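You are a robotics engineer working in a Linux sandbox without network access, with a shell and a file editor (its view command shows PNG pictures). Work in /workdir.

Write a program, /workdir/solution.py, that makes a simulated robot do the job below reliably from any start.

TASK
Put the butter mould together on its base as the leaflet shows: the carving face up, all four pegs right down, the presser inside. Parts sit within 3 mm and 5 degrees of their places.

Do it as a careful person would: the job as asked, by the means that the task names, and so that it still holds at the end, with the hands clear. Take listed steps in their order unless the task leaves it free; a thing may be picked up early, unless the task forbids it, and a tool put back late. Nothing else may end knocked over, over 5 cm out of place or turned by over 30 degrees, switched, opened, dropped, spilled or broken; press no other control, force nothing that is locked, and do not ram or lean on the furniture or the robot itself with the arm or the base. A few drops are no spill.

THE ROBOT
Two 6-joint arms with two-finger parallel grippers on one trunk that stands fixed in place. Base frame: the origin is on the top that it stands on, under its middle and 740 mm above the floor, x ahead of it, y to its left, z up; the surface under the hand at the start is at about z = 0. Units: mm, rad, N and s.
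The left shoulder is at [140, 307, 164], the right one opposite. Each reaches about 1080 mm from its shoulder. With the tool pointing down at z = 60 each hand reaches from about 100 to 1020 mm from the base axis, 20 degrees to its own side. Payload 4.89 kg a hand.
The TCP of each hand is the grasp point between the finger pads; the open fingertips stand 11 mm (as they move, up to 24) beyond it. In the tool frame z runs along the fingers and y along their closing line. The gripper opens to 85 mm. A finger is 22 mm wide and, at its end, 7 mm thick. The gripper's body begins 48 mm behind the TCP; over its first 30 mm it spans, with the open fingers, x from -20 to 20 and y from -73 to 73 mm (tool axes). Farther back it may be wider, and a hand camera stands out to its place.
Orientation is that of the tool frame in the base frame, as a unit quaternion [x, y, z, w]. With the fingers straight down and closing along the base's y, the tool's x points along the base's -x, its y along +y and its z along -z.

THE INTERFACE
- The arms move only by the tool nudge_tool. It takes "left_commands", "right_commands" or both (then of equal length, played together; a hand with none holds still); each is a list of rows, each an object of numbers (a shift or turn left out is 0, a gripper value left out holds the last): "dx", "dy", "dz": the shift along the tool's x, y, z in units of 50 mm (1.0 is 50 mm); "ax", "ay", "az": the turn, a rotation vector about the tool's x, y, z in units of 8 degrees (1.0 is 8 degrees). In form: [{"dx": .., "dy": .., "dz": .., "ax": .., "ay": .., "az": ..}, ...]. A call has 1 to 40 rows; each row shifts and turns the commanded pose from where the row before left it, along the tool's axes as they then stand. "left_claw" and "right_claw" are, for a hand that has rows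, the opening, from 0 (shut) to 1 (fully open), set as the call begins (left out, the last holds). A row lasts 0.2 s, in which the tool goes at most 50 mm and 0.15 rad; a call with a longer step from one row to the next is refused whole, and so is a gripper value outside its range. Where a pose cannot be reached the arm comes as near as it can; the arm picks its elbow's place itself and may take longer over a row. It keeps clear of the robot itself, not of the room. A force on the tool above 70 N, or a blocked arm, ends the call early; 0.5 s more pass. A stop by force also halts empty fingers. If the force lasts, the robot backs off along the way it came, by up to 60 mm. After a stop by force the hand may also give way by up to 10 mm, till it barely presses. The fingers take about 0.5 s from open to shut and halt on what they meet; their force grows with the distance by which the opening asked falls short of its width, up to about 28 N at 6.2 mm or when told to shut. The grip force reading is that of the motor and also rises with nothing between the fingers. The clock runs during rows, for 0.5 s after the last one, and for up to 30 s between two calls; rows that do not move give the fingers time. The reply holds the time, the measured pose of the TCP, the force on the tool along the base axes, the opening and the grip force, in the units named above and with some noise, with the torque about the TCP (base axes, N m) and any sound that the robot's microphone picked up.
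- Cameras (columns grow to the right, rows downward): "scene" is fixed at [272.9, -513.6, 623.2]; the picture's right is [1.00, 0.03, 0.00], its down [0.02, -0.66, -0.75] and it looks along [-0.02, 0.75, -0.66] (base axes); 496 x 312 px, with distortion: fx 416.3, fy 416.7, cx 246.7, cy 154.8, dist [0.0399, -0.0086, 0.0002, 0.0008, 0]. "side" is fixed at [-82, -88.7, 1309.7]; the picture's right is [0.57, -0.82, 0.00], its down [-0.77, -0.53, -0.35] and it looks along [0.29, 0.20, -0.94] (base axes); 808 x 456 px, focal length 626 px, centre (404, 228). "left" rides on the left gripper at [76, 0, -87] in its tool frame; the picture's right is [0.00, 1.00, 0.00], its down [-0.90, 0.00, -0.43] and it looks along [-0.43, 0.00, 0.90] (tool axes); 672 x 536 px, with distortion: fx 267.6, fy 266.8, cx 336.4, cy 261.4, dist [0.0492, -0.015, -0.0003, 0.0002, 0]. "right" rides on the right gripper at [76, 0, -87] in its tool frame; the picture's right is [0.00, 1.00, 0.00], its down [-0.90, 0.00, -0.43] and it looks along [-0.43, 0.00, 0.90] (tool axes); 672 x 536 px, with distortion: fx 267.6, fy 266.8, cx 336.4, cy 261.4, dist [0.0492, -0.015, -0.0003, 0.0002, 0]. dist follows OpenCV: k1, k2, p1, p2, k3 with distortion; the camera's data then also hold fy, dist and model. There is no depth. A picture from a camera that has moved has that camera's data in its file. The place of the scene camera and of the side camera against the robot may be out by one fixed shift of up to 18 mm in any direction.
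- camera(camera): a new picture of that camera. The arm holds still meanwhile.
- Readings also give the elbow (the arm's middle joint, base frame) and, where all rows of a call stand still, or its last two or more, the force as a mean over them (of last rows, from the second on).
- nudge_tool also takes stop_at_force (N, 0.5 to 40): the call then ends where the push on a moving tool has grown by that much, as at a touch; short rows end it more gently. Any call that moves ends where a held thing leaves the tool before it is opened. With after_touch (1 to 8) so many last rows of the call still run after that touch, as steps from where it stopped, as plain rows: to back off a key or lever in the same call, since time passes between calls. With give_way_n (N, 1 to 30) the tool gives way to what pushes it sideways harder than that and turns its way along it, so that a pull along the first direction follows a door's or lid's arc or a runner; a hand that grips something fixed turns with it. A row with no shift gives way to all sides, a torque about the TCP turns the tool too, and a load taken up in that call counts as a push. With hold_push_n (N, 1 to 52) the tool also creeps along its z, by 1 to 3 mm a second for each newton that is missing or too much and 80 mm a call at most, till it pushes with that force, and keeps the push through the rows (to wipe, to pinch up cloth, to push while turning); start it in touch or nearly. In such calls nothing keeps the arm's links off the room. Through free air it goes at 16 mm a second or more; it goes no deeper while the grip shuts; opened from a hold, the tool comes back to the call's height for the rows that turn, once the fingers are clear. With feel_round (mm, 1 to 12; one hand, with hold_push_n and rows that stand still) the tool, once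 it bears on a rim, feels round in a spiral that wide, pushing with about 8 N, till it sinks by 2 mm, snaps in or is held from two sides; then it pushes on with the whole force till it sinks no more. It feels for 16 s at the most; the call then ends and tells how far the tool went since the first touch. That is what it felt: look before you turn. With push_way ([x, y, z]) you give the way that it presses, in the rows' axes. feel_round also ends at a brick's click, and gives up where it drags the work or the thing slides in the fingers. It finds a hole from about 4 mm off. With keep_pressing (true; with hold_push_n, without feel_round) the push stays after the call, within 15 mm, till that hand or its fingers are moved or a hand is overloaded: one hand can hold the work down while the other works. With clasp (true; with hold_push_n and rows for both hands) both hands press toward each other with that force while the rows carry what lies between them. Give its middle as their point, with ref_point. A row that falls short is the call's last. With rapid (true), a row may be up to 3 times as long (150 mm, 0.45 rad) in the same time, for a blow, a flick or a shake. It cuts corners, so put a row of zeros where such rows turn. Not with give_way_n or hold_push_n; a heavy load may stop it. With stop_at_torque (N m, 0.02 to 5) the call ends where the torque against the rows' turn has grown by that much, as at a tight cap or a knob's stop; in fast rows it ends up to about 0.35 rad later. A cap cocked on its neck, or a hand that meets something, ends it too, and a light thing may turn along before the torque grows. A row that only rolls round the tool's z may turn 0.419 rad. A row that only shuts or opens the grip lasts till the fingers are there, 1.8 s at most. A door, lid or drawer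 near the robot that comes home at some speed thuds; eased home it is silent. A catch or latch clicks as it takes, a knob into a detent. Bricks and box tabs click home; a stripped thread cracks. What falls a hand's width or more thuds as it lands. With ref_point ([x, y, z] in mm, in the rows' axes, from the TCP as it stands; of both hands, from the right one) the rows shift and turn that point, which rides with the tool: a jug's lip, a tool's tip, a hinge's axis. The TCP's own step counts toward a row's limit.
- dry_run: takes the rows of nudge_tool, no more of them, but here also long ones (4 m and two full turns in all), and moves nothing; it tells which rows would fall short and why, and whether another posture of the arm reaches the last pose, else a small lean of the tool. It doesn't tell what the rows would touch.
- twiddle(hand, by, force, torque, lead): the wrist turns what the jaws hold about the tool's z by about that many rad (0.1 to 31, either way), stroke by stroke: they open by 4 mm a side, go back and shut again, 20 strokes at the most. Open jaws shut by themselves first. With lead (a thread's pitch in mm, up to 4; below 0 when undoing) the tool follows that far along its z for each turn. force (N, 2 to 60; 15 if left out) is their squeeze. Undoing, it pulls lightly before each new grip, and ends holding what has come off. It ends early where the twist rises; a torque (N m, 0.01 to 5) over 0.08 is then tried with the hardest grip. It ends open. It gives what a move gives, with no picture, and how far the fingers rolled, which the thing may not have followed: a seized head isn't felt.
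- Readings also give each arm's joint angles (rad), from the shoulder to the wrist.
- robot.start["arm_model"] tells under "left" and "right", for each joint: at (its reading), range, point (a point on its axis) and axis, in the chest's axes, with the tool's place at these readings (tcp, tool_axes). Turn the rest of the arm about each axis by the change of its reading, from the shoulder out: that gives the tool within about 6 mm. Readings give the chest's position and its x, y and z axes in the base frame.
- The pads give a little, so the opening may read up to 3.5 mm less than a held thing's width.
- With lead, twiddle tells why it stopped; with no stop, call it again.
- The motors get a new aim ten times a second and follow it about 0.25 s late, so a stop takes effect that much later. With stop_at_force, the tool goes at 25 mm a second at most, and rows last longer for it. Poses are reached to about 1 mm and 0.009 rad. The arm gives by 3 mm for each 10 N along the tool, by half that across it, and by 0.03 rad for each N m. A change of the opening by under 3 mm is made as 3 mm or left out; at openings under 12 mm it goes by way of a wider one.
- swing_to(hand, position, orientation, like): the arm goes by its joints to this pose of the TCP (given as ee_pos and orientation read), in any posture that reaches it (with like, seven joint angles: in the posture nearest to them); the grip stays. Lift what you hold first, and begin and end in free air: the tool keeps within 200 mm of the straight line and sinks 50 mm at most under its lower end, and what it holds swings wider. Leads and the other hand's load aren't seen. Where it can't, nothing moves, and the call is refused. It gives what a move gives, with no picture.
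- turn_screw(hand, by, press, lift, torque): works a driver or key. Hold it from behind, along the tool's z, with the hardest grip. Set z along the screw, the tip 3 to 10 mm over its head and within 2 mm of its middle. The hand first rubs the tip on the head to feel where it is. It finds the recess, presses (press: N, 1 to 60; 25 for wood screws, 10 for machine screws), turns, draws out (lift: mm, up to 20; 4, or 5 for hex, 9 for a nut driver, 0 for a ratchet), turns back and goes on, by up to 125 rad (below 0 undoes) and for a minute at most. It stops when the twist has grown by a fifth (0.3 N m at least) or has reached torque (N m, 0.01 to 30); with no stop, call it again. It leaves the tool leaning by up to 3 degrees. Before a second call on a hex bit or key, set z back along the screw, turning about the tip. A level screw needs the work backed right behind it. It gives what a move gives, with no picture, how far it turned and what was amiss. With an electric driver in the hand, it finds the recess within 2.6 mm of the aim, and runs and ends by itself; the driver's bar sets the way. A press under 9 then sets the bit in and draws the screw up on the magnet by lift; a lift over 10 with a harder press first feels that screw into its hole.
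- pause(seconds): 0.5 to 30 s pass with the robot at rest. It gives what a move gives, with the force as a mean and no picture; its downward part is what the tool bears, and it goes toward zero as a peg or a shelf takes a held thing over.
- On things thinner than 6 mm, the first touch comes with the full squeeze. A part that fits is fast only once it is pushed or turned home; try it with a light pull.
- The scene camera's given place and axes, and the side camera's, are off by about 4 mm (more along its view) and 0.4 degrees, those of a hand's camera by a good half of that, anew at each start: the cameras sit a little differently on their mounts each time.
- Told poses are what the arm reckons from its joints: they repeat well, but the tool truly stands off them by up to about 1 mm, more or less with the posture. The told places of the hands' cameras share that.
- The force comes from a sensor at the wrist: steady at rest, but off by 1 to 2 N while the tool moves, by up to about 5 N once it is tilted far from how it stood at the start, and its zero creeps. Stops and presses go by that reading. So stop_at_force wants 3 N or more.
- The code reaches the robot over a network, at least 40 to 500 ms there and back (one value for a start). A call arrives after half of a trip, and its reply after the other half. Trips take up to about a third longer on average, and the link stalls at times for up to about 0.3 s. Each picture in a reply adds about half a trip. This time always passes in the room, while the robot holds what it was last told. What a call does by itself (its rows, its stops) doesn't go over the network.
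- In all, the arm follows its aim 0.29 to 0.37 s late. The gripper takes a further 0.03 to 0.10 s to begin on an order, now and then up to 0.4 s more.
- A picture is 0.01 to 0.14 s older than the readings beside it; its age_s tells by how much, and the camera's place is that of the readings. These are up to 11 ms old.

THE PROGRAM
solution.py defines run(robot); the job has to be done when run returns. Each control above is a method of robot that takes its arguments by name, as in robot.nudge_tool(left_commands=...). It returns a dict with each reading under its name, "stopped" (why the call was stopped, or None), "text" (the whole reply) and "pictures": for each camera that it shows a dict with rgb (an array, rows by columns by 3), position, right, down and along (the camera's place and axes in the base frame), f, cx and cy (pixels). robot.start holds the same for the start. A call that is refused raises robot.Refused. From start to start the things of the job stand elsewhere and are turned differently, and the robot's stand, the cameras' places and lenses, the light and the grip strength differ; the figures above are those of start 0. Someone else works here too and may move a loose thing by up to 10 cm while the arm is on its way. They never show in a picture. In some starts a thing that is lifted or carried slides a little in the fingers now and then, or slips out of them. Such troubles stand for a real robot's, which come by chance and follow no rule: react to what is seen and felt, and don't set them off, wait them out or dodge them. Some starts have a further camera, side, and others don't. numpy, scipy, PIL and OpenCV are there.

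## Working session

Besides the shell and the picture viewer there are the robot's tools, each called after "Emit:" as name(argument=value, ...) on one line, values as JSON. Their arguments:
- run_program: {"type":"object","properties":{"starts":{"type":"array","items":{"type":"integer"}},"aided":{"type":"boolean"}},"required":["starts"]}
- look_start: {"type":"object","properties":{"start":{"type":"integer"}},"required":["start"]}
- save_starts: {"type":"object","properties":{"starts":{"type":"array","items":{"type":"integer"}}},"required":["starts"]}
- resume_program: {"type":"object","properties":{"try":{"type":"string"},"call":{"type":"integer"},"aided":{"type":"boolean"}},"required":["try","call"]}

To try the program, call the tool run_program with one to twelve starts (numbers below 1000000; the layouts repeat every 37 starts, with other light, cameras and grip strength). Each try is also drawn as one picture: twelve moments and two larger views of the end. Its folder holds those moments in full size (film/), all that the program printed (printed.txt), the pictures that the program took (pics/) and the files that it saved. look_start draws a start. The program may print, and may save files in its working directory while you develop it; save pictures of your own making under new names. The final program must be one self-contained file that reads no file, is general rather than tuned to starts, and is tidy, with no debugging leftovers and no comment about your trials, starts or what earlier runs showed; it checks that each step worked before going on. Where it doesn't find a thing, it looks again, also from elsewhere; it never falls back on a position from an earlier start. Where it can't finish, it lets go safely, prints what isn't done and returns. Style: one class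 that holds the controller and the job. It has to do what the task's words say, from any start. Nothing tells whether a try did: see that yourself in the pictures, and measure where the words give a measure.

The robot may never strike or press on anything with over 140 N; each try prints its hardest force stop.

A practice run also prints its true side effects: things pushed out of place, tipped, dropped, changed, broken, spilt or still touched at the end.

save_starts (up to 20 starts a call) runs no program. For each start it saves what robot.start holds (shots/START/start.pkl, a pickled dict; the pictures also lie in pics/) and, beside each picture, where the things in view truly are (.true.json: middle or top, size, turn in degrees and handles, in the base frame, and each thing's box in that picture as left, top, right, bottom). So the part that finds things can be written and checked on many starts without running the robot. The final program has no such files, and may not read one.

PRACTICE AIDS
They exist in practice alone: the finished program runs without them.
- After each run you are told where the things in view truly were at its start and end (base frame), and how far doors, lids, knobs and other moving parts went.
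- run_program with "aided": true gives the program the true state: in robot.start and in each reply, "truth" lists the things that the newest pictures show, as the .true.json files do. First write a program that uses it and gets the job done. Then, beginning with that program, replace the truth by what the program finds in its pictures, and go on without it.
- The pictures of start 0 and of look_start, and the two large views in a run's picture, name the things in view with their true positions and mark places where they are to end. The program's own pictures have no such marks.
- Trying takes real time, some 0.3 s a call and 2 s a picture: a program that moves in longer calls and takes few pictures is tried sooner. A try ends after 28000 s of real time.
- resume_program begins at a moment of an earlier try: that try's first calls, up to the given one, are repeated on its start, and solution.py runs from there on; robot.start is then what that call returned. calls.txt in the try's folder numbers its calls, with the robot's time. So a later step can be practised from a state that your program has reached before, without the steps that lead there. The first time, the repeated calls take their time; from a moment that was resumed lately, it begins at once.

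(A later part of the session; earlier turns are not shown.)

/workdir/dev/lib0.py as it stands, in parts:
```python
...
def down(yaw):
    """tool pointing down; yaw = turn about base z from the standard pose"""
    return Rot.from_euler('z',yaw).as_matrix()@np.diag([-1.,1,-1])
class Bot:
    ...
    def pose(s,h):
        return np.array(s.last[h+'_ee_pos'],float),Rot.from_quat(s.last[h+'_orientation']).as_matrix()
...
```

Emit:
run_program(starts=[0])

```text
start 0: the program ran to its end; ended at 59 s after 41 calls; force stops 0; side effects: none; picture: runs/004_start0/film.png
truly, at the start (base frame, mm): mould base middle [276.0, 218.0, 13.0], turned 13.0 degrees; carved plate middle [19.0, 102.0, 7.0], turned 5.0 degrees; end board middle [140.0, 54.0, 28.0], turned 22.0 degrees; side board middle [276.0, 403.0, 28.0], turned -58.0 degrees; end board middle [115.0, 245.0, 28.0], turned -55.0 degrees; side board middle [414.0, 447.0, 28.0], turned 93.0 degrees; corner peg middle [334.0, 76.0, 49.0], turned -67.0 degrees; corner peg middle [353.0, 30.0, 49.0], turned -67.0 degrees; corner peg middle [373.0, -16.0, 49.0], turned -67.0 degrees; corner peg middle [392.0, -62.0, 49.0], turned -67.0 degrees; butter presser middle [164.0, -69.0, 42.0], turned 32.0 degrees; leaflet middle [549.0, 130.0, 133.0], turned -90.0 degrees; peg block middle [363.0, 7.0, 18.0], turned -67.0 degrees; butter paddle middle [430.0, 624.0, 7.0], turned 93.0 degrees; butter paddle middle [430.0, 738.0, 7.0], turned 86.0 degrees; buttermilk basin middle [550.0, -310.0, 43.0], turned -90.0 degrees
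truly, at the end (base frame, mm): mould base middle [276.0, 218.0, 13.0], turned 13.0 degrees; carved plate middle [19.0, 102.0, 7.0], turned 5.0 degrees; end board middle [140.0, 54.0, 28.0], turned 22.0 degrees; side board middle [276.0, 403.0, 28.0], turned -58.0 degrees; end board middle [115.0, 245.0, 28.0], turned -55.0 degrees; side board middle [414.0, 447.0, 28.0], turned 93.0 degrees; corner peg middle [334.0, 76.0, 49.0], turned -67.0 degrees; corner peg middle [353.0, 30.0, 49.0], turned -67.0 degrees; corner peg middle [373.0, -16.0, 49.0], turned -67.0 degrees; corner peg middle [392.0, -62.0, 49.0], turned -67.0 degrees; butter presser middle [164.0, -69.0, 42.0], turned 32.0 degrees; peg block middle [363.0, 7.0, 18.0], turned -67.0 degrees; butter paddle middle [430.0, 624.0, 7.0], turned 93.0 degrees; leaflet middle [549.0, 130.0, 133.0], turned -90.0 degrees; butter paddle middle [430.0, 738.0, 7.0], turned 86.0 degrees; buttermilk basin middle [550.0, -310.0, 43.0], turned -90.0 degrees
0.59, 0.0, 1.532, 2.124, 1.573, 0.798] []
move right [392.9 245.   70. ] -> [394.  244.4  68.7] rot err [ 0.18 -0.56 -0.03] None 26.0 [0.922, 0.719, 0.0, 1.306, 2.021, 1.562, 0.695] []
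move right [330 100 200] -> [329.  100.7 200.7] rot err [0.   0.34 0.11] None 27.9 [0.866, 0.241, 0.0, 1.681, 1.925, 1.576, 0.864] []
move right [363   7 150] -> [362.5   7.1 150.7] rot err [ 0.    0.   -0.16] None 29.3 [0.695, 0.152, 0.0, 1.93, 2.08, 1.569, 0.297] []
move right [333  -6 110] -> [332.7  -6.8 109. ] rot err [-0.07 -0.03 -0.03] None 30.7 [0.777, 0.096, 0.0, 2.279, 2.7, 1.698, 0.354] []
move right [330   0 200] -> [329.5   0.  201.2] rot err [0.   0.23 0.11] None 32.4 [0.73, 0.038, 0.0, 1.913, 1.955, 1.573, 0.728] []
move right [140  54 200] -> [140.7  54.4 199.7] rot err [ 0.06 -0.32 -0.24] None 36.4 [1.121, 0.0, 0.0, 1.955, 1.95, 1.573, -0.831] []
move right [140  54  90] -> [139.5  54.5  90. ] rot err [0.03 0.25 0.17] None 37.6 [1.121, 0.145, 0.0, 2.126, 2.272, 1.569, -0.838] []
move right [140  54 200] -> [140.6  53.4 200.7] rot err [-0.06  0.32  0.17] None 38.9 [1.119, -0.009, 0.0, 1.963, 1.96, 1.567, -0.841] []
move right [140  54 200] -> [140.2  54.2 199.2] rot err [-0.09 -0.13 -0.32] None 42.4 [1.121, -0.002, 0.0, 1.957, 1.953, 1.571, 0.742] []
move right [170  66  90] -> [169.6  65.7  89.2] rot err [ 0.09 -0.45  0.26] None 43.6 [1.073, 0.187, 0.0, 2.077, 2.257, 1.566, 0.684] []
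move right [140  54 200] -> [139.6  54.5 200.6] rot err [-0.31  0.41 -0.21] None 44.9 [1.126, -0.003, 0.0, 1.958, 1.957, 1.58, 0.745] []
move right [164 -69 200] -> [163.6 -68.9 199. ] rot err [0.17 0.3  0.36] None 48.5 [0.906, -0.312, 0.0, 2.215, 1.902, 1.566, -1.23] []
move right [164 -69 110] -> [164.3 -68.9 109.5] rot err [-0.06 -0.1  -0.15] None 49.7 [0.909, -0.182, 0.0, 2.381, 2.201, 1.573, -1.216] []
move right [164 -69 200] -> [164.4 -68.9 201.3] rot err [-0.26  0.01 -0.15] None 51.0 [0.909, -0.316, 0.0, 2.211, 1.902, 1.573, -1.216] []
move right [400 -69 250] -> [399.8 -68.3 249.6] rot err [-0.34 -0.11  0.  ] None 55.2 [0.527, -0.019, 0.0, 1.84, 1.817, 1.574, 0.527] []
move left [414 447 200] -> [413.8 446.6 199.8] rot err [ 0.11 -0.11  0.  ] None 56.3 [-0.461, -0.344, 0.0, 2.232, 1.887, 1.573, -0.461] []
move left [390 447  90] -> [390.2 447.6  90.3] rot err [-0.11  0.    0.  ] None 57.5 [-0.501, -0.246, 0.0, 2.489, 2.241, 1.571, -0.501] []
move left [414 447 200] -> [413.4 446.4 200.1] rot err [0. 0. 0.] None 58.8 [-0.463, -0.347, 0.0, 2.234, 1.887, 1.571, -0.463] []
```

```bash
cd /workdir/runs/004_start0; ls pics | grep png; python3 -c "
import cv2,glob,numpy as np
f=sorted(glob.glob('pics/*.png'))[4:]
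im=[cv2.imread(x) for x in f]
cv2.imwrite('/workdir/a.png',np.hstack(im[:3]))
cv2.imwrite('/workdir/b.png',np.vstack([np.hstack(im[3:6]),np.hstack(im[6:9]),np.hstack(im[9:12])]))
"
```

```text
000_left.png
000_right.png
000_scene.png
000_side.png
006_right.png
008_right.png
011_right.png
018_right.png
020_right.png
022_right.png
026_right.png
028_right.png
033_right.png
038_right.png
043_right.png
049_left.png
```

View /workdir/a.png

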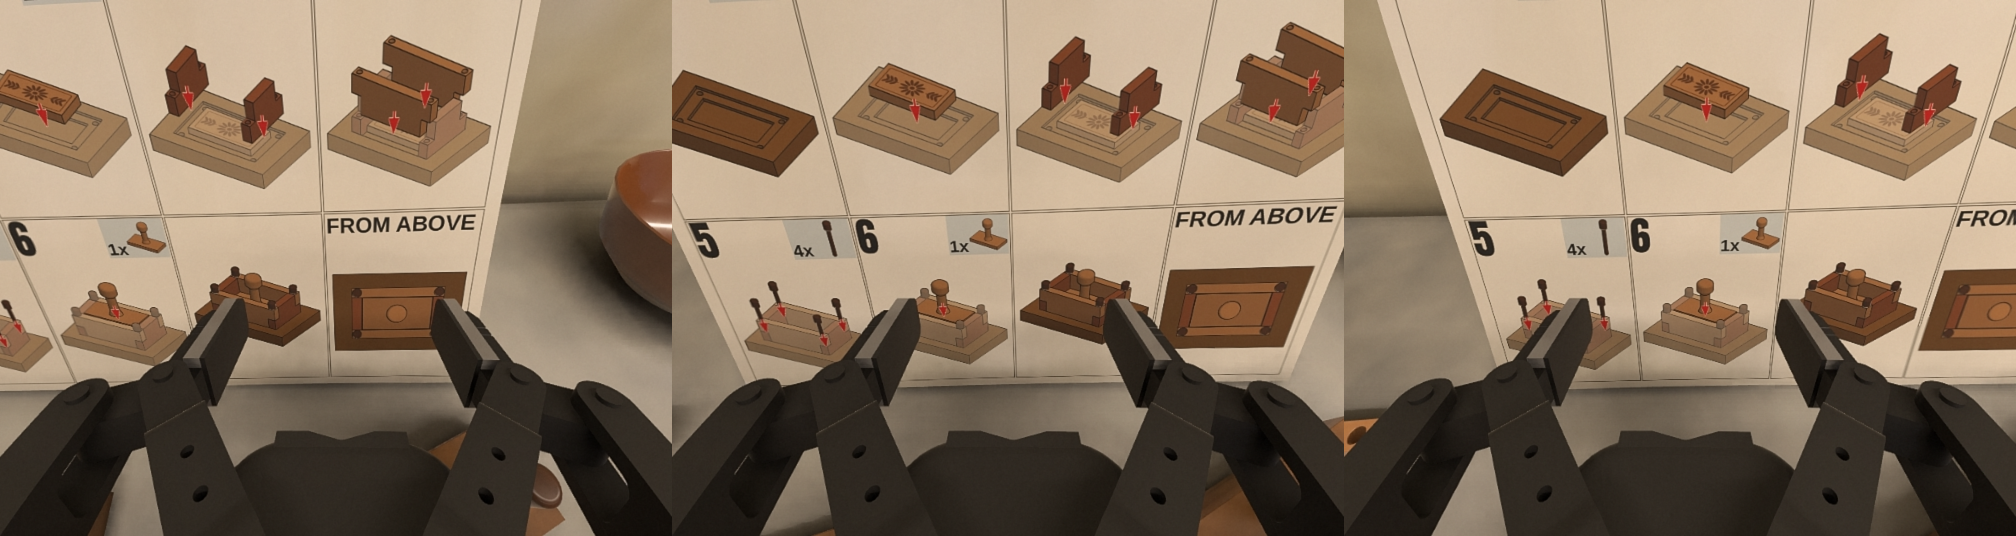

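View /workdir/b.png

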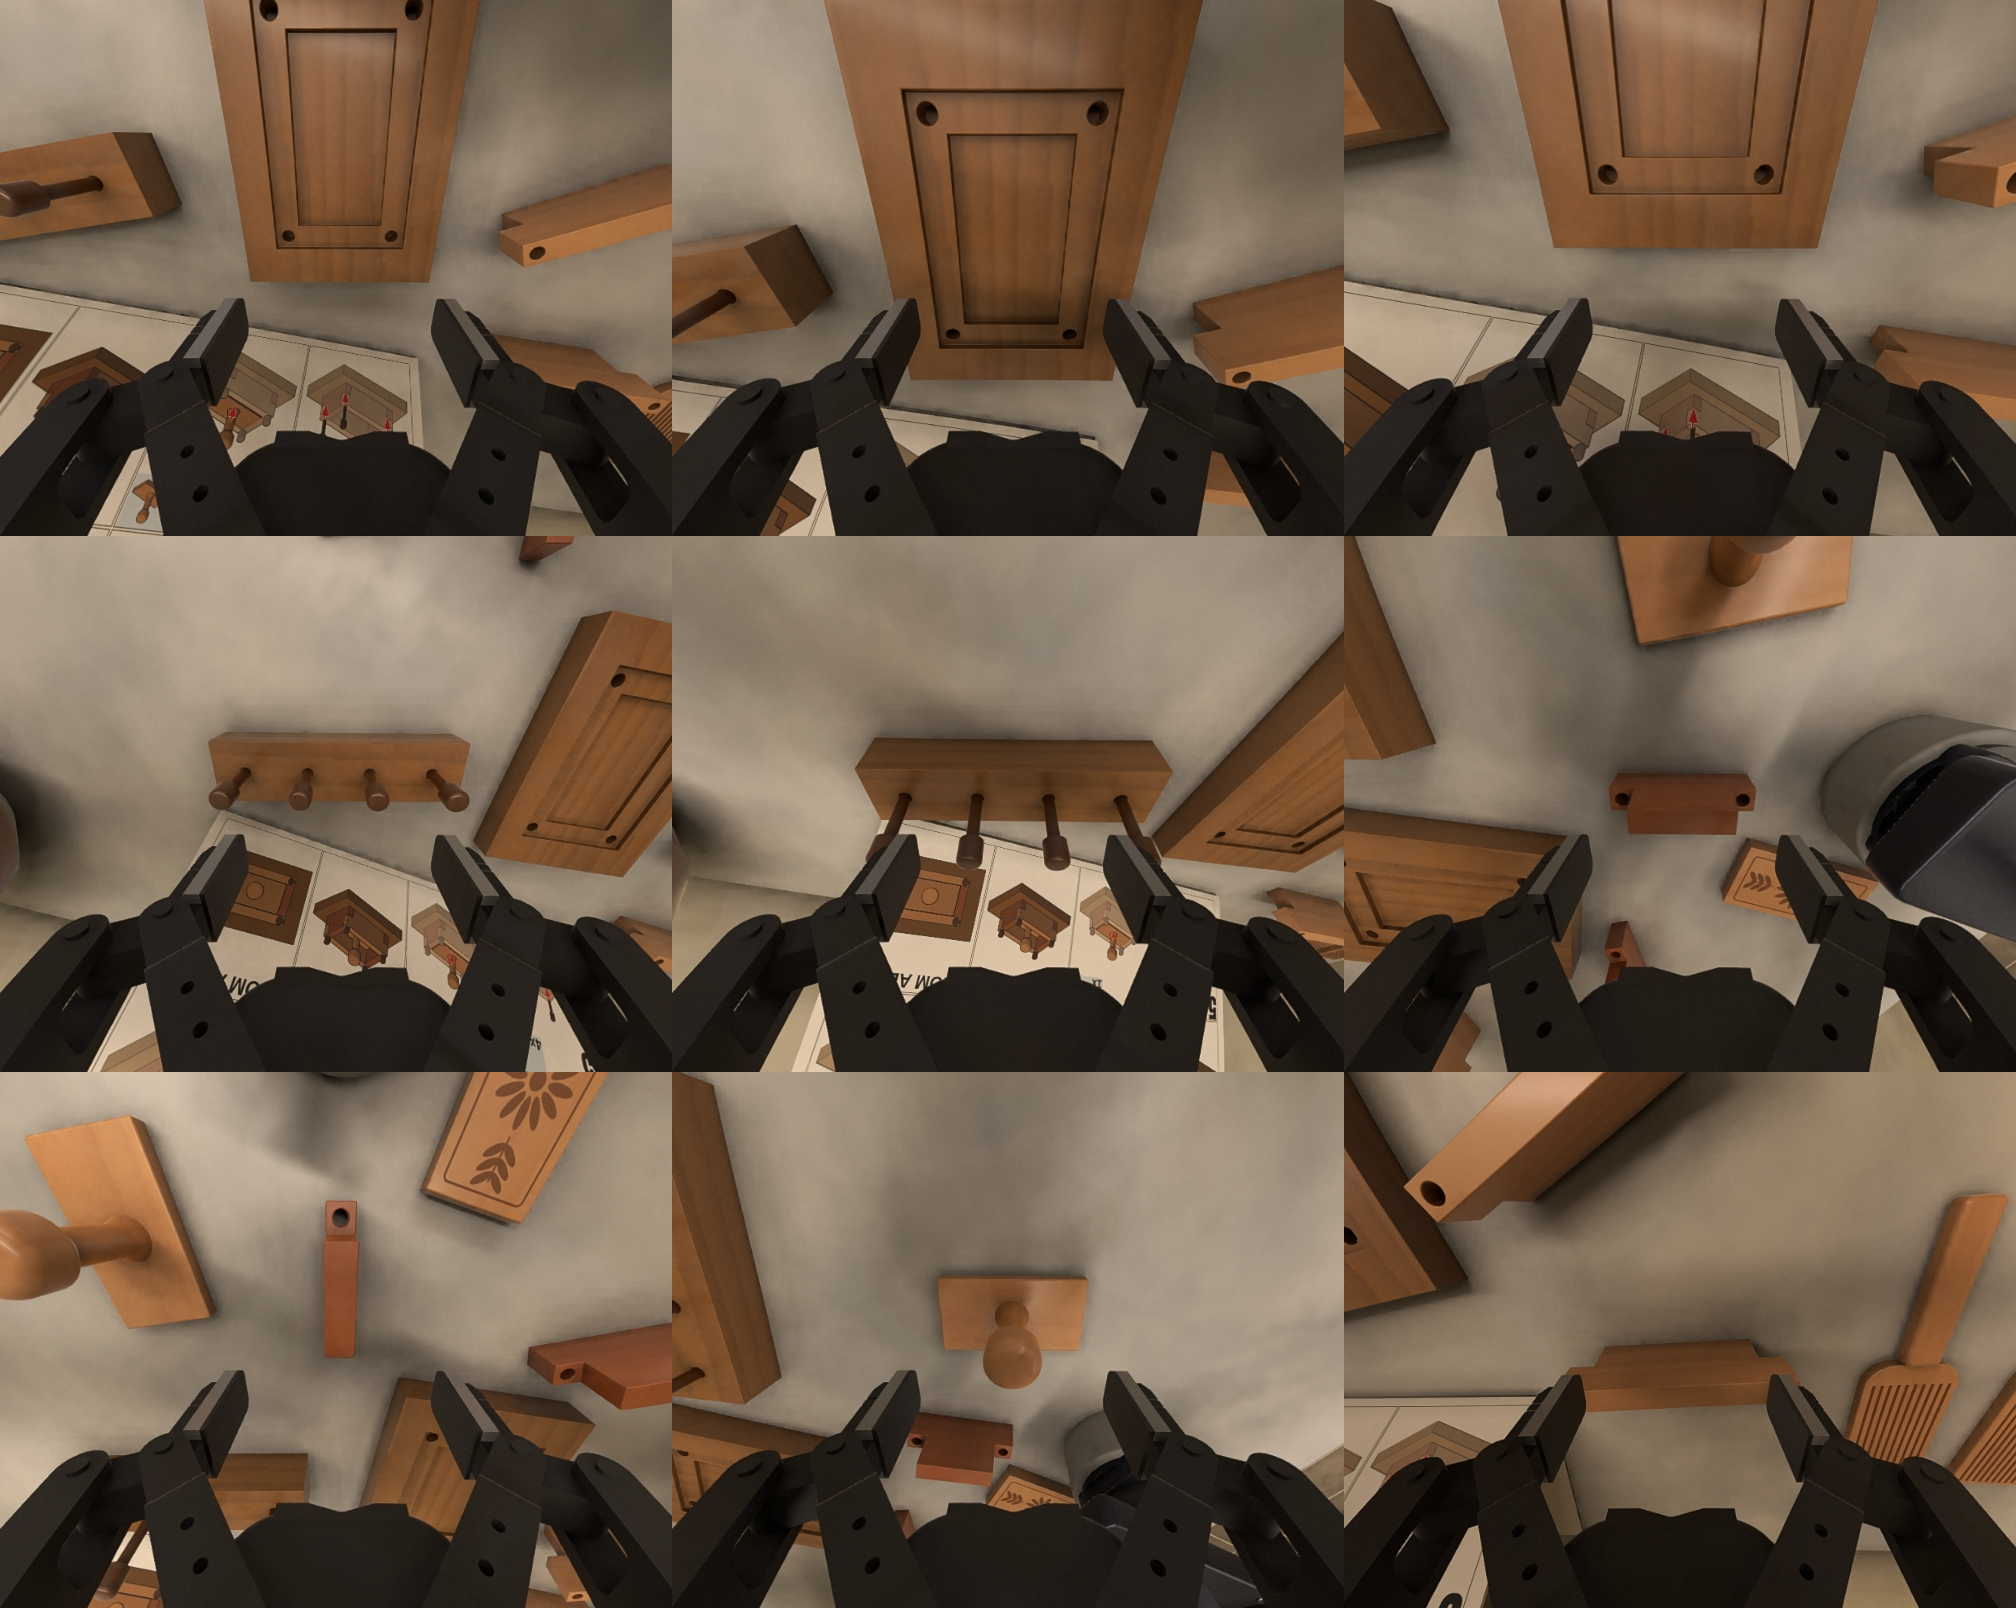

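```bash
cd /workdir/runs/004_start0; python3 -c "
import cv2,glob,numpy as np
def c(f,x,y,w,h,s):
    return cv2.resize(cv2.imread('pics/'+f)[y:y+h,x:x+w],None,fx=s,fy=s,interpolation=cv2.INTER_CUBIC)
a=c('020_right.png',210,70,125,100,6); b=c('022_right.png',230,120,125,100,6)
d=c('028_right.png',200,240,125,100,6); e=c('033_right.png',255,215,125,100,6)
cv2.imwrite('/workdir/a.png',np.vstack([np.hstack([a,b]),np.hstack([d,e])]))
"
```

```text
(no output)
```

View /workdir/a.png

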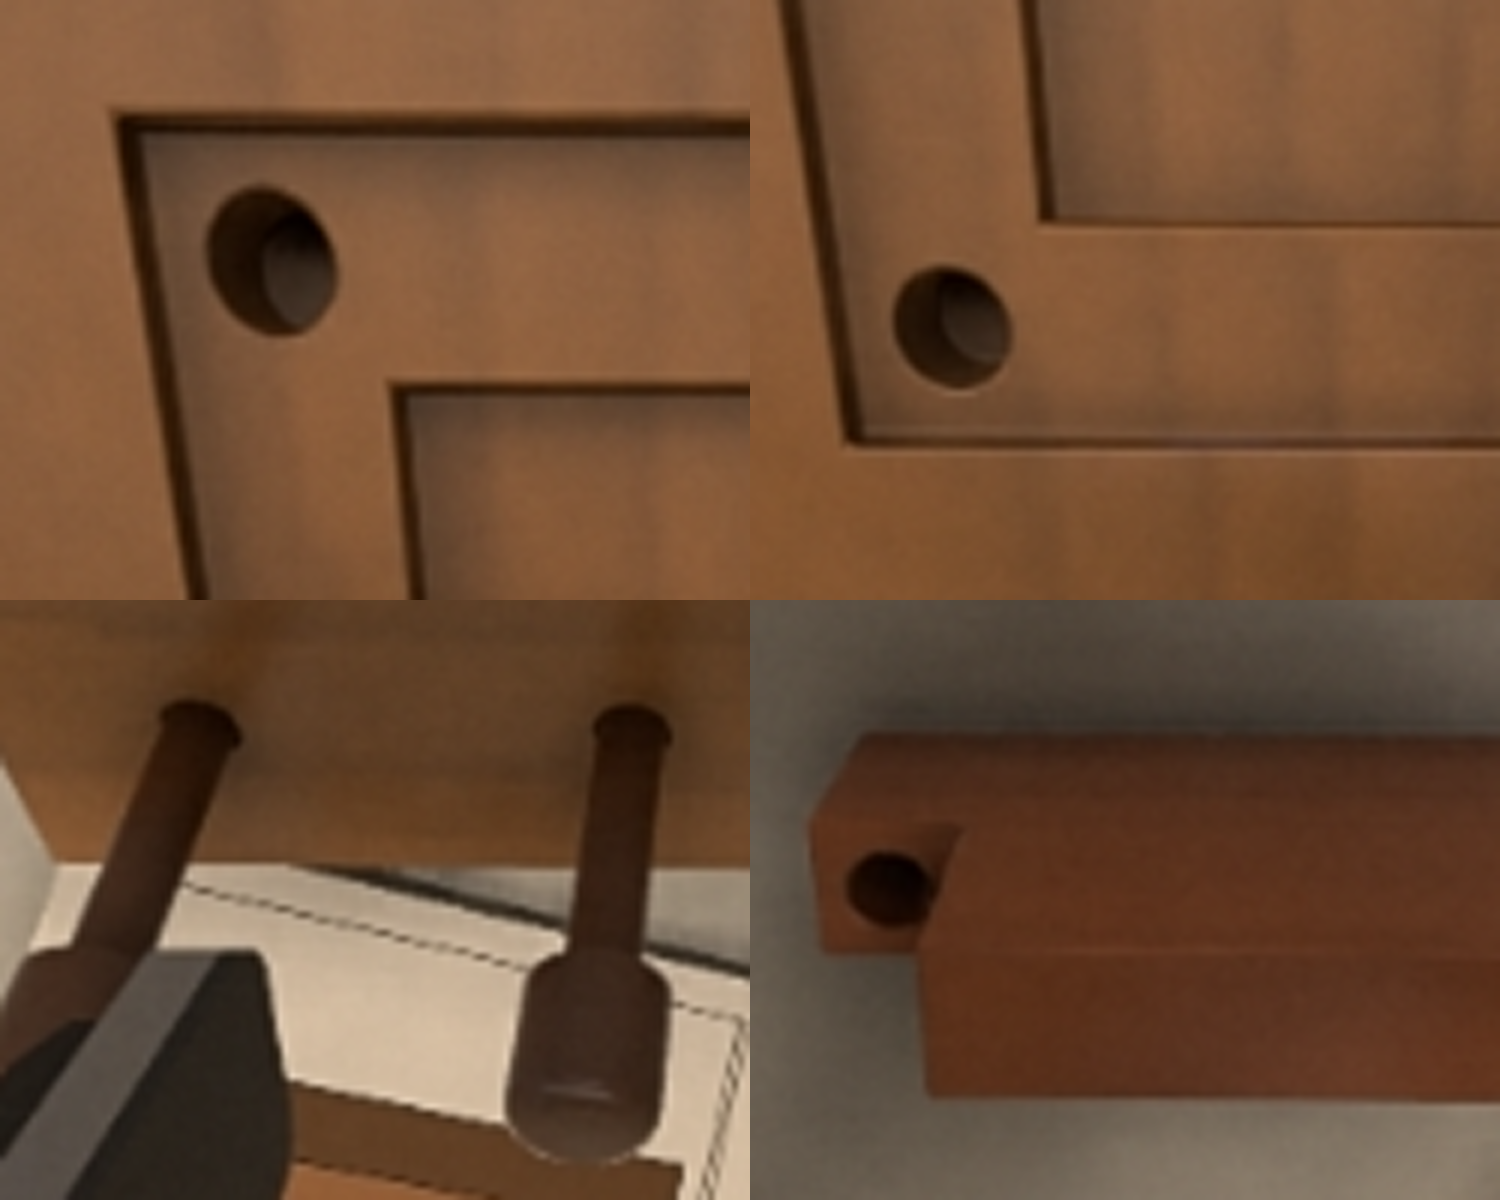

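View /workdir/runs/004_start0/film.png

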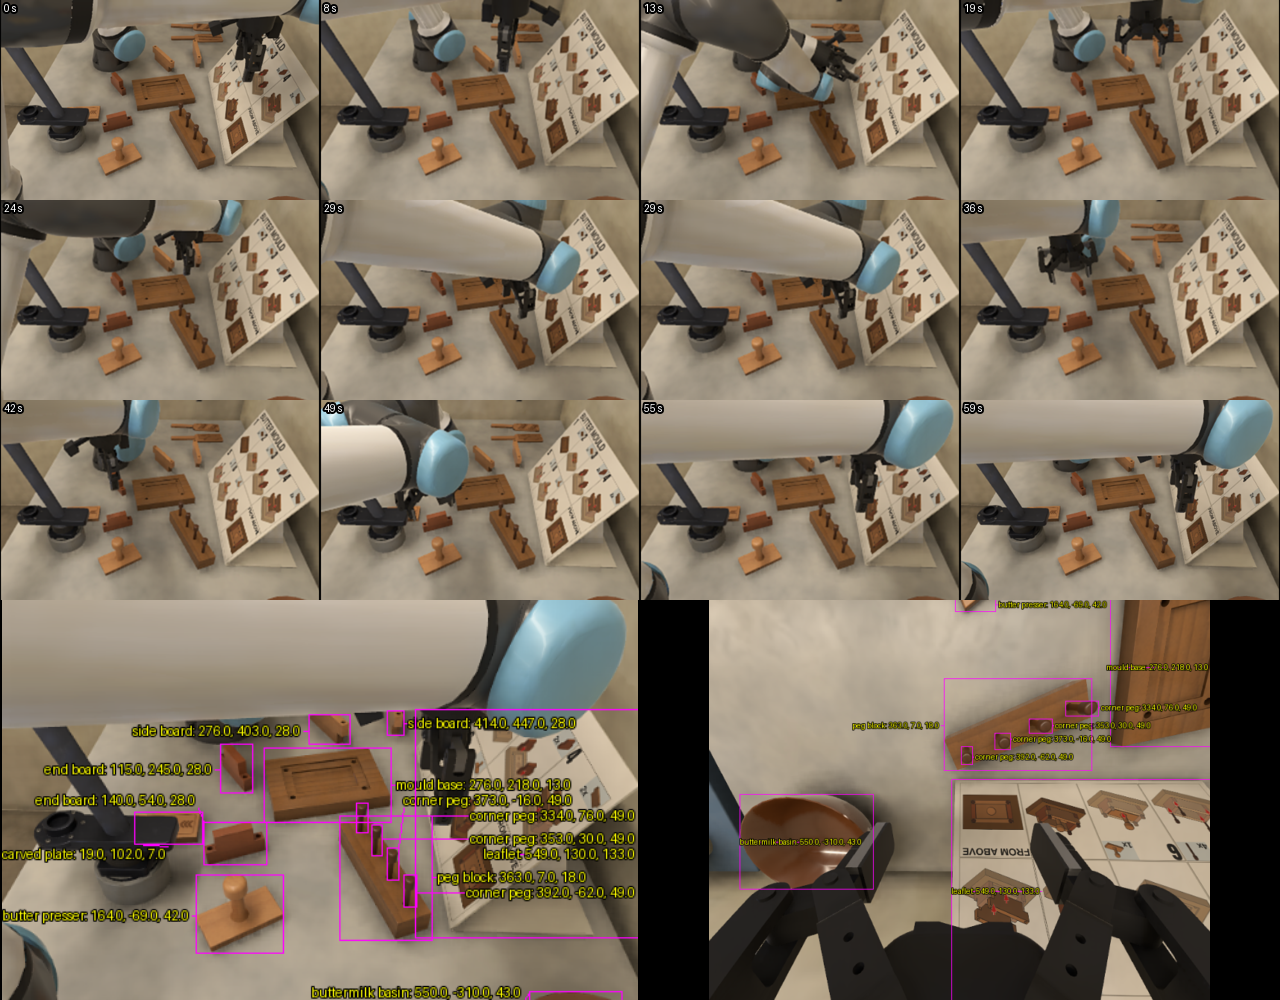

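```bash
cd /workdir; cat dev/lib0.py > solution.py; cat >> solution.py <<'EOF'
def run(robot):
    b=Bot(robot)
    h='right'
    P,R=b.pose(h); R=down(0)
    st=dict(P=P,R=R)
    def go(p1,R1=None,still=0,step=40,**kw):
        R1=st['R'] if R1 is None else R1
        p1=np.array(p1,float)
        rows=b.rows(st['P'],st['R'],p1,R1,step)+[{}]*still
        b.last=robot.nudge_tool(right_commands=rows,**kw)
        st['P'],st['R']=p1,R1
        p,R=b.pose(h)
        print(np.round(p1,1),'err',np.round(p-p1,1),np.round(np.degrees(Rot.from_matrix(R@R1.T).as_rotvec()),2),b.last['t'],b.last['right_ft_force'],b.last['right_joint angles'])
    def campose():
        c=robot.camera(camera='right')['pictures']['right']
        Rc=np.array([c['right'],c['down'],c['along']]).T
        p,R=b.pose(h)
        print('   cam in tool',np.round(R.T@(c['position']-p),2),np.round((R.T@Rc).T,4).tolist(), 'cmd', np.round(st['R'].T@(c['position']-st['P']),2),np.round((st['R'].T@Rc).T,4).tolist())
    campose()
    go([400,30,300]); campose()
    for i in range(4): go([400,30,300])
    go([300,0,200]);go([300,0,200]);go([300,0,200],still=5); campose()
    for i in range(1,9): go([300+0.3*i,0,200])
    for i in range(7,-1,-1): go([300+0.3*i,0,200])
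    for i in range(1,7): go([300,0.3*i,200])
    for i in range(5,-1,-1): go([300,0.3*i,200])
    for i in range(1,5): go([300,0,200-i*5])
    for i in range(3,-1,-1): go([300,0,200-i*5])
    go([300,0,200],down(1.0)); campose()
    for i in range(1,5): go([300,0,200],down(1.0+0.003*i))
    for i in range(3,-1,-1): go([300,0,200],down(1.0+0.003*i))
    go([300,100,150],down(0)); go([300,0,200],down(0));go([200,0,200],down(0)); go([300,0,200],down(0));go([300,-100,200],down(0)); go([300,0,200],down(0)); campose()
EOF
```

```text
(no output)
```

Emit:
run_program(starts=[0], aided=true)

```text
start 0: the program ran to its end; ended at 56 s after 64 calls; force stops 0; side effects: none; picture: runs/005_start0/film.png
truly, at the start (base frame, mm): mould base middle [276.0, 218.0, 13.0], turned 13.0 degrees; carved plate middle [19.0, 102.0, 7.0], turned 5.0 degrees; end board middle [140.0, 54.0, 28.0], turned 22.0 degrees; side board middle [276.0, 403.0, 28.0], turned -58.0 degrees; end board middle [115.0, 245.0, 28.0], turned -55.0 degrees; side board middle [414.0, 447.0, 28.0], turned 93.0 degrees; corner peg middle [334.0, 76.0, 49.0], turned -67.0 degrees; corner peg middle [353.0, 30.0, 49.0], turned -67.0 degrees; corner peg middle [373.0, -16.0, 49.0], turned -67.0 degrees; corner peg middle [392.0, -62.0, 49.0], turned -67.0 degrees; butter presser middle [164.0, -69.0, 42.0], turned 32.0 degrees; leaflet middle [549.0, 130.0, 133.0], turned -90.0 degrees; peg block middle [363.0, 7.0, 18.0], turned -67.0 degrees; butter paddle middle [430.0, 624.0, 7.0], turned 93.0 degrees; butter paddle middle [430.0, 738.0, 7.0], turned 86.0 degrees; buttermilk basin middle [550.0, -310.0, 43.0], turned -90.0 degrees
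truly, at the end (base frame, mm): mould base middle [276.0, 218.0, 13.0], turned 13.0 degrees; carved plate middle [19.0, 102.0, 7.0], turned 5.0 degrees; end board middle [140.0, 54.0, 28.0], turned 22.0 degrees; side board middle [276.0, 403.0, 28.0], turned -58.0 degrees; end board middle [115.0, 245.0, 28.0], turned -55.0 degrees; side board middle [414.0, 447.0, 28.0], turned 93.0 degrees; corner peg middle [334.0, 76.0, 49.0], turned -67.0 degrees; corner peg middle [353.0, 30.0, 49.0], turned -67.0 degrees; corner peg middle [373.0, -16.0, 49.0], turned -67.0 degrees; corner peg middle [392.0, -62.0, 49.0], turned -67.0 degrees; butter presser middle [164.0, -69.0, 42.0], turned 32.0 degrees; peg block middle [363.0, 7.0, 18.0], turned -67.0 degrees; butter paddle middle [430.0, 624.0, 7.0], turned 93.0 degrees; leaflet middle [549.0, 130.0, 133.0], turned -90.0 degrees; butter paddle middle [430.0, 738.0, 7.0], turned 86.0 degrees; buttermilk basin middle [550.0, -310.0, 43.0], turned -90.0 degrees
7, 1.571, 0.771]
[300.   0. 200.] err [-0.2  0.  -0.2] [ 0.   -0.11  0.  ] 38.4 [-0.1, 0.0, -0.5] [0.771, 0.003, 0.0, 1.953, 1.958, 1.571, 0.771]
[300.   0. 200.] err [-0.2  0.1 -0.4] [0.1  0.05 0.35] 40.8 [-0.1, -0.1, -1.0] [0.77, 0.003, 0.0, 1.955, 1.958, 1.569, -0.236]
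   cam in tool [ 75.7   -0.75 -85.07] [[-0.0003, 0.9999, -0.001], [-0.9029, -0.0006, -0.4299], [-0.43, 0.0008, 0.9028]] cmd [ 75.8   -1.14 -84.6 ] [[0.0058, 0.9999, -0.0028], [-0.9025, 0.0041, -0.4308], [-0.4308, 0.005, 0.9024]]
[300.   0. 200.] err [-0.2  0.1 -0.4] [0.1  0.06 0.02] 41.7 [-0.5, -0.2, -1.0] [0.77, 0.003, 0.0, 1.955, 1.958, 1.569, -0.234]
[300.   0. 200.] err [-0.2  0.1 -0.4] [ 0.1   0.06 -0.15] 42.5 [-0.3, -0.1, -0.9] [0.77, 0.003, 0.0, 1.955, 1.958, 1.569, -0.234]
[300.   0. 200.] err [-0.2  0.1 -0.4] [0.1  0.06 0.19] 43.4 [-0.7, -0.1, -1.2] [0.77, 0.003, 0.0, 1.955, 1.958, 1.569, -0.241]
[300.   0. 200.] err [-0.2  0.1 -0.4] [0.1  0.06 0.01] 44.2 [-0.2, 0.1, -0.8] [0.77, 0.003, 0.0, 1.955, 1.958, 1.569, -0.243]
[300.   0. 200.] err [-0.2  0.1 -0.4] [0.1  0.06 0.19] 45.0 [-0.7, -0.1, -1.1] [0.77, 0.003, 0.0, 1.955, 1.958, 1.569, -0.243]
[300.   0. 200.] err [-0.2  0.1 -0.4] [0.1  0.06 0.  ] 45.8 [-0.4, 0.0, -0.9] [0.77, 0.003, 0.0, 1.955, 1.958, 1.569, -0.234]
[300.   0. 200.] err [-0.2  0.1 -0.5] [0.1  0.06 0.02] 46.6 [-0.4, 0.0, -0.9] [0.77, 0.003, 0.0, 1.955, 1.958, 1.569, -0.234]
[300.   0. 200.] err [-0.2  0.1 -0.4] [0.1  0.05 0.19] 47.5 [-0.2, 0.1, -1.0] [0.77, 0.003, 0.0, 1.955, 1.958, 1.569, -0.234]
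[300. 100. 150.] err [ 0.   0.4 -0.4] [ 0.    0.11 -0.11] 49.9 [0.0, -0.3, 0.3] [0.902, 0.264, 0.0, 1.792, 2.054, 1.571, 0.904]
[300.   0. 200.] err [-0.1 -0.6 -0.3] [0.34 0.11 0.  ] 51.1 [-0.5, -0.8, 0.5] [0.768, 0.0, 0.0, 1.957, 1.96, 1.566, 0.768]
[200.   0. 200.] err [-0.5 -0.7 -0.5] [ 0.   -0.11  0.  ] 52.3 [0.1, 0.2, -0.7] [0.942, -0.101, 0.0, 2.053, 1.953, 1.573, 0.942]
[300.   0. 200.] err [ 0.5 -0.2 -0.7] [0.11 0.23 0.  ] 53.6 [0.0, 0.1, -0.5] [0.768, 0.005, 0.0, 1.951, 1.955, 1.567, 0.768]
[ 300. -100.  200.] err [-0.4  0.  -0.3] [0.34 0.11 0.  ] 54.8 [-0.2, -0.1, -0.1] [0.583, -0.216, 0.0, 2.147, 1.932, 1.566, 0.583]
[300.   0. 200.] err [ 0.1  0.2 -0.6] [-0.23  0.11  0.  ] 56.0 [-0.2, 0.1, -0.7] [0.771, 0.005, 0.0, 1.95, 1.953, 1.573, 0.771]
   cam in tool [ 75.07  -0.64 -85.15] [[0.0003, 1.0, -0.0009], [-0.9029, -0.0, -0.4295], [-0.4295, 0.001, 0.9029]] cmd [ 74.8  -0.1 -84.7] [[0.0003, 1.0, 0.0031], [-0.9038, 0.0017, -0.4277], [-0.4277, -0.0026, 0.9038]]
```

```bash
cd /workdir; cat runs/005*/printed.txt
```

```text
   cam in tool [ 75.23  -0.5  -85.25] [[0.0003, 1.0, 0.0001], [-0.9034, 0.0003, -0.429], [-0.429, 0.0, 0.9034]] cmd [ 75.4  -0.5 -85.1] [[0.0003, 1.0, 0.0001], [-0.9025, 0.0003, -0.4308], [-0.4308, 0.0, 0.9025]]
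[400.  30. 300.] err [-0.5  0.   0.2] [ 0.   -0.23  0.  ] 1.3 [-0.1, 0.6, -0.1] [0.686, 0.134, 0.0, 1.546, 1.686, 1.573, 0.686]
   cam in tool [ 74.86  -0.7  -85.  ] [[0.0001, 1.0, 0.0003], [-0.9034, 0.0004, -0.4286], [-0.4286, -0.0003, 0.9034]] cmd [ 75.7  -0.7 -84.9] [[0.0001, 1.0, 0.0003], [-0.9017, 0.0004, -0.4322], [-0.4322, -0.0003, 0.9017]]
[400.  30. 300.] err [-0.1  0.   0. ] [ 0.   -0.11  0.  ] 2.2 [0.0, 0.6, 0.0] [0.684, 0.136, 0.0, 1.545, 1.682, 1.571, 0.684]
[400.  30. 300.] err [-0.2  0.1  0. ] [ 0.   -0.11  0.  ] 3.0 [-0.2, 0.3, 0.1] [0.684, 0.136, 0.0, 1.545, 1.682, 1.571, 0.684]
[400.  30. 300.] err [-0.1  0.   0. ] [ 0.   -0.11  0.  ] 3.8 [0.0, 0.2, -0.4] [0.684, 0.136, 0.0, 1.545, 1.682, 1.571, 0.684]
[400.  30. 300.] err [-0.1  0.   0. ] [ 0.   -0.11  0.  ] 4.7 [-0.1, 0.0, -0.1] [0.684, 0.136, 0.0, 1.545, 1.682, 1.571, 0.684]
[300.   0. 200.] err [ 0.1  0.4 -0.2] [ 0.11 -0.23  0.  ] 6.1 [0.1, -0.3, -0.5] [0.771, 0.003, 0.0, 1.953, 1.96, 1.573, 0.771]
[300.   0. 200.] err [0.3 0.4 0. ] [ 0.   -0.11  0.  ] 6.9 [0.2, -0.4, -0.5] [0.771, 0.003, 0.0, 1.951, 1.957, 1.571, 0.771]
[300.   0. 200.] err [0.3 0.4 0. ] [ 0.   -0.11  0.  ] 8.7 [0.2, -0.4, -0.3] [0.771, 0.003, 0.0, 1.951, 1.957, 1.571, 0.771]
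   cam in tool [ 74.63  -0.7  -85.15] [[0.0003, 1.0, 0.0007], [-0.9036, 0.0005, -0.4286], [-0.4286, -0.0005, 0.9036]] cmd [ 74.5  -0.3 -85. ] [[0.0003, 1.0, 0.0007], [-0.9027, 0.0005, -0.4304], [-0.4304, -0.0005, 0.9027]]
[300.3   0.  200. ] err [0.  0.4 0. ] [ 0.   -0.11  0.  ] 9.6 [0.0, -0.3, -0.3] [0.771, 0.003, 0.0, 1.951, 1.957, 1.571, 0.771]
[300.6   0.  200. ] err [-0.3  0.4  0. ] [ 0.   -0.11  0.  ] 10.4 [-0.1, -0.2, -0.5] [0.771, 0.003, 0.0, 1.951, 1.957, 1.571, 0.771]
[300.9   0.  200. ] err [-0.6  0.4  0. ] [ 0.   -0.11  0.  ] 11.3 [0.1, -0.1, -0.4] [0.771, 0.003, 0.0, 1.951, 1.957, 1.571, 0.771]
[301.2   0.  200. ] err [0.3 0.2 0. ] [ 0.   -0.11  0.  ] 12.1 [-0.2, 0.1, -0.4] [0.77, 0.005, 0.0, 1.951, 1.957, 1.571, 0.77]
[301.5   0.  200. ] err [0.  0.2 0. ] [ 0.   -0.11  0.  ] 12.9 [-0.2, 0.1, -0.1] [0.77, 0.005, 0.0, 1.951, 1.957, 1.571, 0.77]
[301.8   0.  200. ] err [-0.3  0.2  0. ] [ 0.   -0.11  0.  ] 13.7 [-0.1, 0.0, -0.3] [0.77, 0.005, 0.0, 1.951, 1.957, 1.571, 0.77]
[302.1   0.  200. ] err [-0.6  0.2  0. ] [ 0.   -0.11  0.  ] 14.6 [0.0, 0.0, -0.3] [0.77, 0.005, 0.0, 1.951, 1.957, 1.571, 0.77]
[302.4   0.  200. ] err [0.  0.4 0. ] [ 0.   -0.11  0.  ] 15.4 [-0.3, 0.2, -0.4] [0.768, 0.007, 0.0, 1.95, 1.957, 1.571, 0.768]
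[302.1   0.  200. ] err [0.3 0.4 0. ] [ 0.   -0.11  0.  ] 16.2 [-0.4, 0.1, -0.4] [0.768, 0.007, 0.0, 1.95, 1.957, 1.571, 0.768]
[301.8   0.  200. ] err [-0.4  0.2  0. ] [ 0.   -0.11  0.  ] 17.0 [0.0, -0.2, 0.0] [0.77, 0.005, 0.0, 1.951, 1.957, 1.571, 0.77]
[301.5   0.  200. ] err [-0.1  0.2  0. ] [ 0.   -0.11  0.  ] 17.8 [-0.1, 0.0, -0.3] [0.77, 0.005, 0.0, 1.951, 1.957, 1.571, 0.77]
[301.2   0.  200. ] err [0.2 0.2 0. ] [ 0.   -0.11  0.  ] 18.7 [-0.1, -0.3, -0.2] [0.77, 0.005, 0.0, 1.951, 1.957, 1.571, 0.77]
[300.9   0.  200. ] err [-0.6  0.3 -0.1] [ 0.   -0.11  0.  ] 19.5 [-0.3, 0.2, -0.3] [0.771, 0.003, 0.0, 1.951, 1.957, 1.571, 0.771]
[300.6   0.  200. ] err [-0.3  0.3  0. ] [ 0.   -0.11  0.  ] 20.3 [-0.5, 0.1, -0.5] [0.771, 0.003, 0.0, 1.951, 1.957, 1.571, 0.771]
[300.3   0.  200. ] err [0.  0.3 0. ] [ 0.   -0.11  0.  ] 21.1 [-0.2, 0.4, -0.4] [0.771, 0.003, 0.0, 1.951, 1.957, 1.571, 0.771]
[300.   0. 200.] err [0.3 0.3 0. ] [ 0.   -0.11  0.  ] 21.9 [-0.2, 0.3, -0.5] [0.771, 0.003, 0.0, 1.951, 1.957, 1.571, 0.771]
[300.    0.3 200. ] err [0.3 0.  0. ] [ 0.   -0.11  0.  ] 22.8 [-0.2, 0.5, -0.5] [0.771, 0.003, 0.0, 1.951, 1.957, 1.571, 0.771]
[300.    0.6 200. ] err [ 0.3 -0.3  0. ] [ 0.   -0.11  0.  ] 23.6 [-0.4, 0.2, -0.4] [0.771, 0.003, 0.0, 1.951, 1.957, 1.571, 0.771]
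[300.    0.9 200. ] err [-0.7  0.4  0. ] [ 0.   -0.11  0.  ] 24.4 [-0.4, 0.5, -0.5] [0.775, 0.005, 0.0, 1.951, 1.957, 1.573, 0.775]
[300.    1.2 200. ] err [-0.7  0.1 -0.1] [ 0.   -0.11  0.  ] 25.2 [-0.4, 0.4, -0.5] [0.775, 0.005, 0.0, 1.951, 1.957, 1.571, 0.775]
[300.    1.5 200. ] err [-0.7 -0.2 -0.1] [ 0.   -0.11  0.  ] 26.1 [-0.2, 0.6, -0.2] [0.775, 0.005, 0.0, 1.951, 1.957, 1.571, 0.775]
[300.    1.8 200. ] err [-0.7 -0.5 -0.1] [ 0.   -0.11  0.  ] 26.9 [-0.3, 0.4, -0.4] [0.775, 0.005, 0.0, 1.951, 1.957, 1.571, 0.775]
[300.    1.5 200. ] err [-0.7 -0.2 -0.1] [ 0.   -0.11  0.  ] 27.7 [-0.2, 0.4, -0.1] [0.775, 0.005, 0.0, 1.951, 1.957, 1.571, 0.775]
[300.    1.2 200. ] err [-0.7  0.1 -0.1] [ 0.   -0.11  0.  ] 28.5 [-0.6, 0.6, -0.1] [0.775, 0.005, 0.0, 1.951, 1.957, 1.571, 0.775]
[300.    0.9 200. ] err [-0.7  0.4 -0.1] [ 0.   -0.11  0.  ] 29.4 [-0.4, 0.4, -0.4] [0.775, 0.005, 0.0, 1.951, 1.957, 1.571, 0.775]
[300.    0.6 200. ] err [-0.5 -0.2 -0.4] [ 0.   -0.11  0.  ] 30.2 [0.0, 0.1, -0.5] [0.773, 0.003, 0.0, 1.953, 1.957, 1.571, 0.773]
[300.    0.3 200. ] err [-0.4 -0.1 -0.3] [ 0.   -0.11  0.  ] 31.0 [0.2, 0.4, -0.7] [0.773, 0.002, 0.0, 1.953, 1.957, 1.571, 0.773]
[300.   0. 200.] err [-0.4  0.2 -0.3] [ 0.   -0.11  0.  ] 31.8 [0.1, 0.7, -0.6] [0.773, 0.002, 0.0, 1.953, 1.957, 1.571, 0.773]
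[300.   0. 195.] err [-0.8  0.1 -0.1] [ 0.   -0.11  0.  ] 32.6 [-0.8, 0.3, -0.4] [0.773, 0.007, 0.0, 1.962, 1.97, 1.571, 0.773]
[300.   0. 190.] err [-0.4  0.1  0.1] [ 0.   -0.11  0.  ] 33.5 [-0.4, 0.3, -0.8] [0.771, 0.012, 0.0, 1.97, 1.984, 1.571, 0.771]
[300.   0. 185.] err [ 0.   0.2 -0.6] [ 0.   -0.11  0.  ] 34.3 [-0.5, 0.4, -0.4] [0.771, 0.019, 0.0, 1.979, 2.0, 1.571, 0.771]
[300.   0. 180.] err [-0.2  0.4 -0.4] [ 0.   -0.11  0.  ] 35.1 [-0.9, 0.2, -0.3] [0.771, 0.024, 0.0, 1.988, 2.012, 1.571, 0.771]
[300.   0. 185.] err [-0.4  0.  -0.1] [ 0.11 -0.11  0.  ] 35.9 [0.1, 0.2, -0.8] [0.771, 0.017, 0.0, 1.979, 2.0, 1.571, 0.771]
[300.   0. 190.] err [-0.3  0.  -0.3] [ 0.   -0.11  0.  ] 36.8 [-0.4, 0.1, -0.1] [0.771, 0.012, 0.0, 1.97, 1.984, 1.571, 0.771]
[300.   0. 195.] err [-0.3 -0.1  0.2] [ 0.   -0.11  0.  ] 37.6 [0.0, -0.1, -0.8] [0.771, 0.007, 0.0, 1.962, 1.97, 1.571, 0.771]
[300.   0. 200.] err [-0.2  0.  -0.2] [ 0.   -0.11  0.  ] 38.4 [-0.1, 0.0, -0.5] [0.771, 0.003, 0.0, 1.953, 1.958, 1.571, 0.771]
[300.   0. 200.] err [-0.2  0.1 -0.4] [0.1  0.05 0.35] 40.8 [-0.1, -0.1, -1.0] [0.77, 0.003, 0.0, 1.955, 1.958, 1.569, -0.236]
   cam in tool [ 75.7   -0.75 -85.07] [[-0.0003, 0.9999, -0.001], [-0.9029, -0.0006, -0.4299], [-0.43, 0.0008, 0.9028]] cmd [ 75.8   -1.14 -84.6 ] [[0.0058, 0.9999, -0.0028], [-0.9025, 0.0041, -0.4308], [-0.4308, 0.005, 0.9024]]
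[300.   0. 200.] err [-0.2  0.1 -0.4] [0.1  0.06 0.02] 41.7 [-0.5, -0.2, -1.0] [0.77, 0.003, 0.0, 1.955, 1.958, 1.569, -0.234]
[300.   0. 200.] err [-0.2  0.1 -0.4] [ 0.1   0.06 -0.15] 42.5 [-0.3, -0.1, -0.9] [0.77, 0.003, 0.0, 1.955, 1.958, 1.569, -0.234]
[300.   0. 200.] err [-0.2  0.1 -0.4] [0.1  0.06 0.19] 43.4 [-0.7, -0.1, -1.2] [0.77, 0.003, 0.0, 1.955, 1.958, 1.569, -0.241]
[300.   0. 200.] err [-0.2  0.1 -0.4] [0.1  0.06 0.01] 44.2 [-0.2, 0.1, -0.8] [0.77, 0.003, 0.0, 1.955, 1.958, 1.569, -0.243]
[300.   0. 200.] err [-0.2  0.1 -0.4] [0.1  0.06 0.19] 45.0 [-0.7, -0.1, -1.1] [0.77, 0.003, 0.0, 1.955, 1.958, 1.569, -0.243]
[300.   0. 200.] err [-0.2  0.1 -0.4] [0.1  0.06 0.  ] 45.8 [-0.4, 0.0, -0.9] [0.77, 0.003, 0.0, 1.955, 1.958, 1.569, -0.234]
[300.   0. 200.] err [-0.2  0.1 -0.5] [0.1  0.06 0.02] 46.6 [-0.4, 0.0, -0.9] [0.77, 0.003, 0.0, 1.955, 1.958, 1.569, -0.234]
[300.   0. 200.] err [-0.2  0.1 -0.4] [0.1  0.05 0.19] 47.5 [-0.2, 0.1, -1.0] [0.77, 0.003, 0.0, 1.955, 1.958, 1.569, -0.234]
[300. 100. 150.] err [ 0.   0.4 -0.4] [ 0.    0.11 -0.11] 49.9 [0.0, -0.3, 0.3] [0.902, 0.264, 0.0, 1.792, 2.054, 1.571, 0.904]
[300.   0. 200.] err [-0.1 -0.6 -0.3] [0.34 0.11 0.  ] 51.1 [-0.5, -0.8, 0.5] [0.768, 0.0, 0.0, 1.957, 1.96, 1.566, 0.768]
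[200.   0. 200.] err [-0.5 -0.7 -0.5] [ 0.   -0.11  0.  ] 52.3 [0.1, 0.2, -0.7] [0.942, -0.101, 0.0, 2.053, 1.953, 1.573, 0.942]
[300.   0. 200.] err [ 0.5 -0.2 -0.7] [0.11 0.23 0.  ] 53.6 [0.0, 0.1, -0.5] [0.768, 0.005, 0.0, 1.951, 1.955, 1.567, 0.768]
[ 300. -100.  200.] err [-0.4  0.  -0.3] [0.34 0.11 0.  ] 54.8 [-0.2, -0.1, -0.1] [0.583, -0.216, 0.0, 2.147, 1.932, 1.566, 0.583]
[300.   0. 200.] err [ 0.1  0.2 -0.6] [-0.23  0.11  0.  ] 56.0 [-0.2, 0.1, -0.7] [0.771, 0.005, 0.0, 1.95, 1.953, 1.573, 0.771]
   cam in tool [ 75.07  -0.64 -85.15] [[0.0003, 1.0, -0.0009], [-0.9029, -0.0, -0.4295], [-0.4295, 0.001, 0.9029]] cmd [ 74.8  -0.1 -84.7] [[0.0003, 1.0, 0.0031], [-0.9038, 0.0017, -0.4277], [-0.4277, -0.0026, 0.9038]]
```

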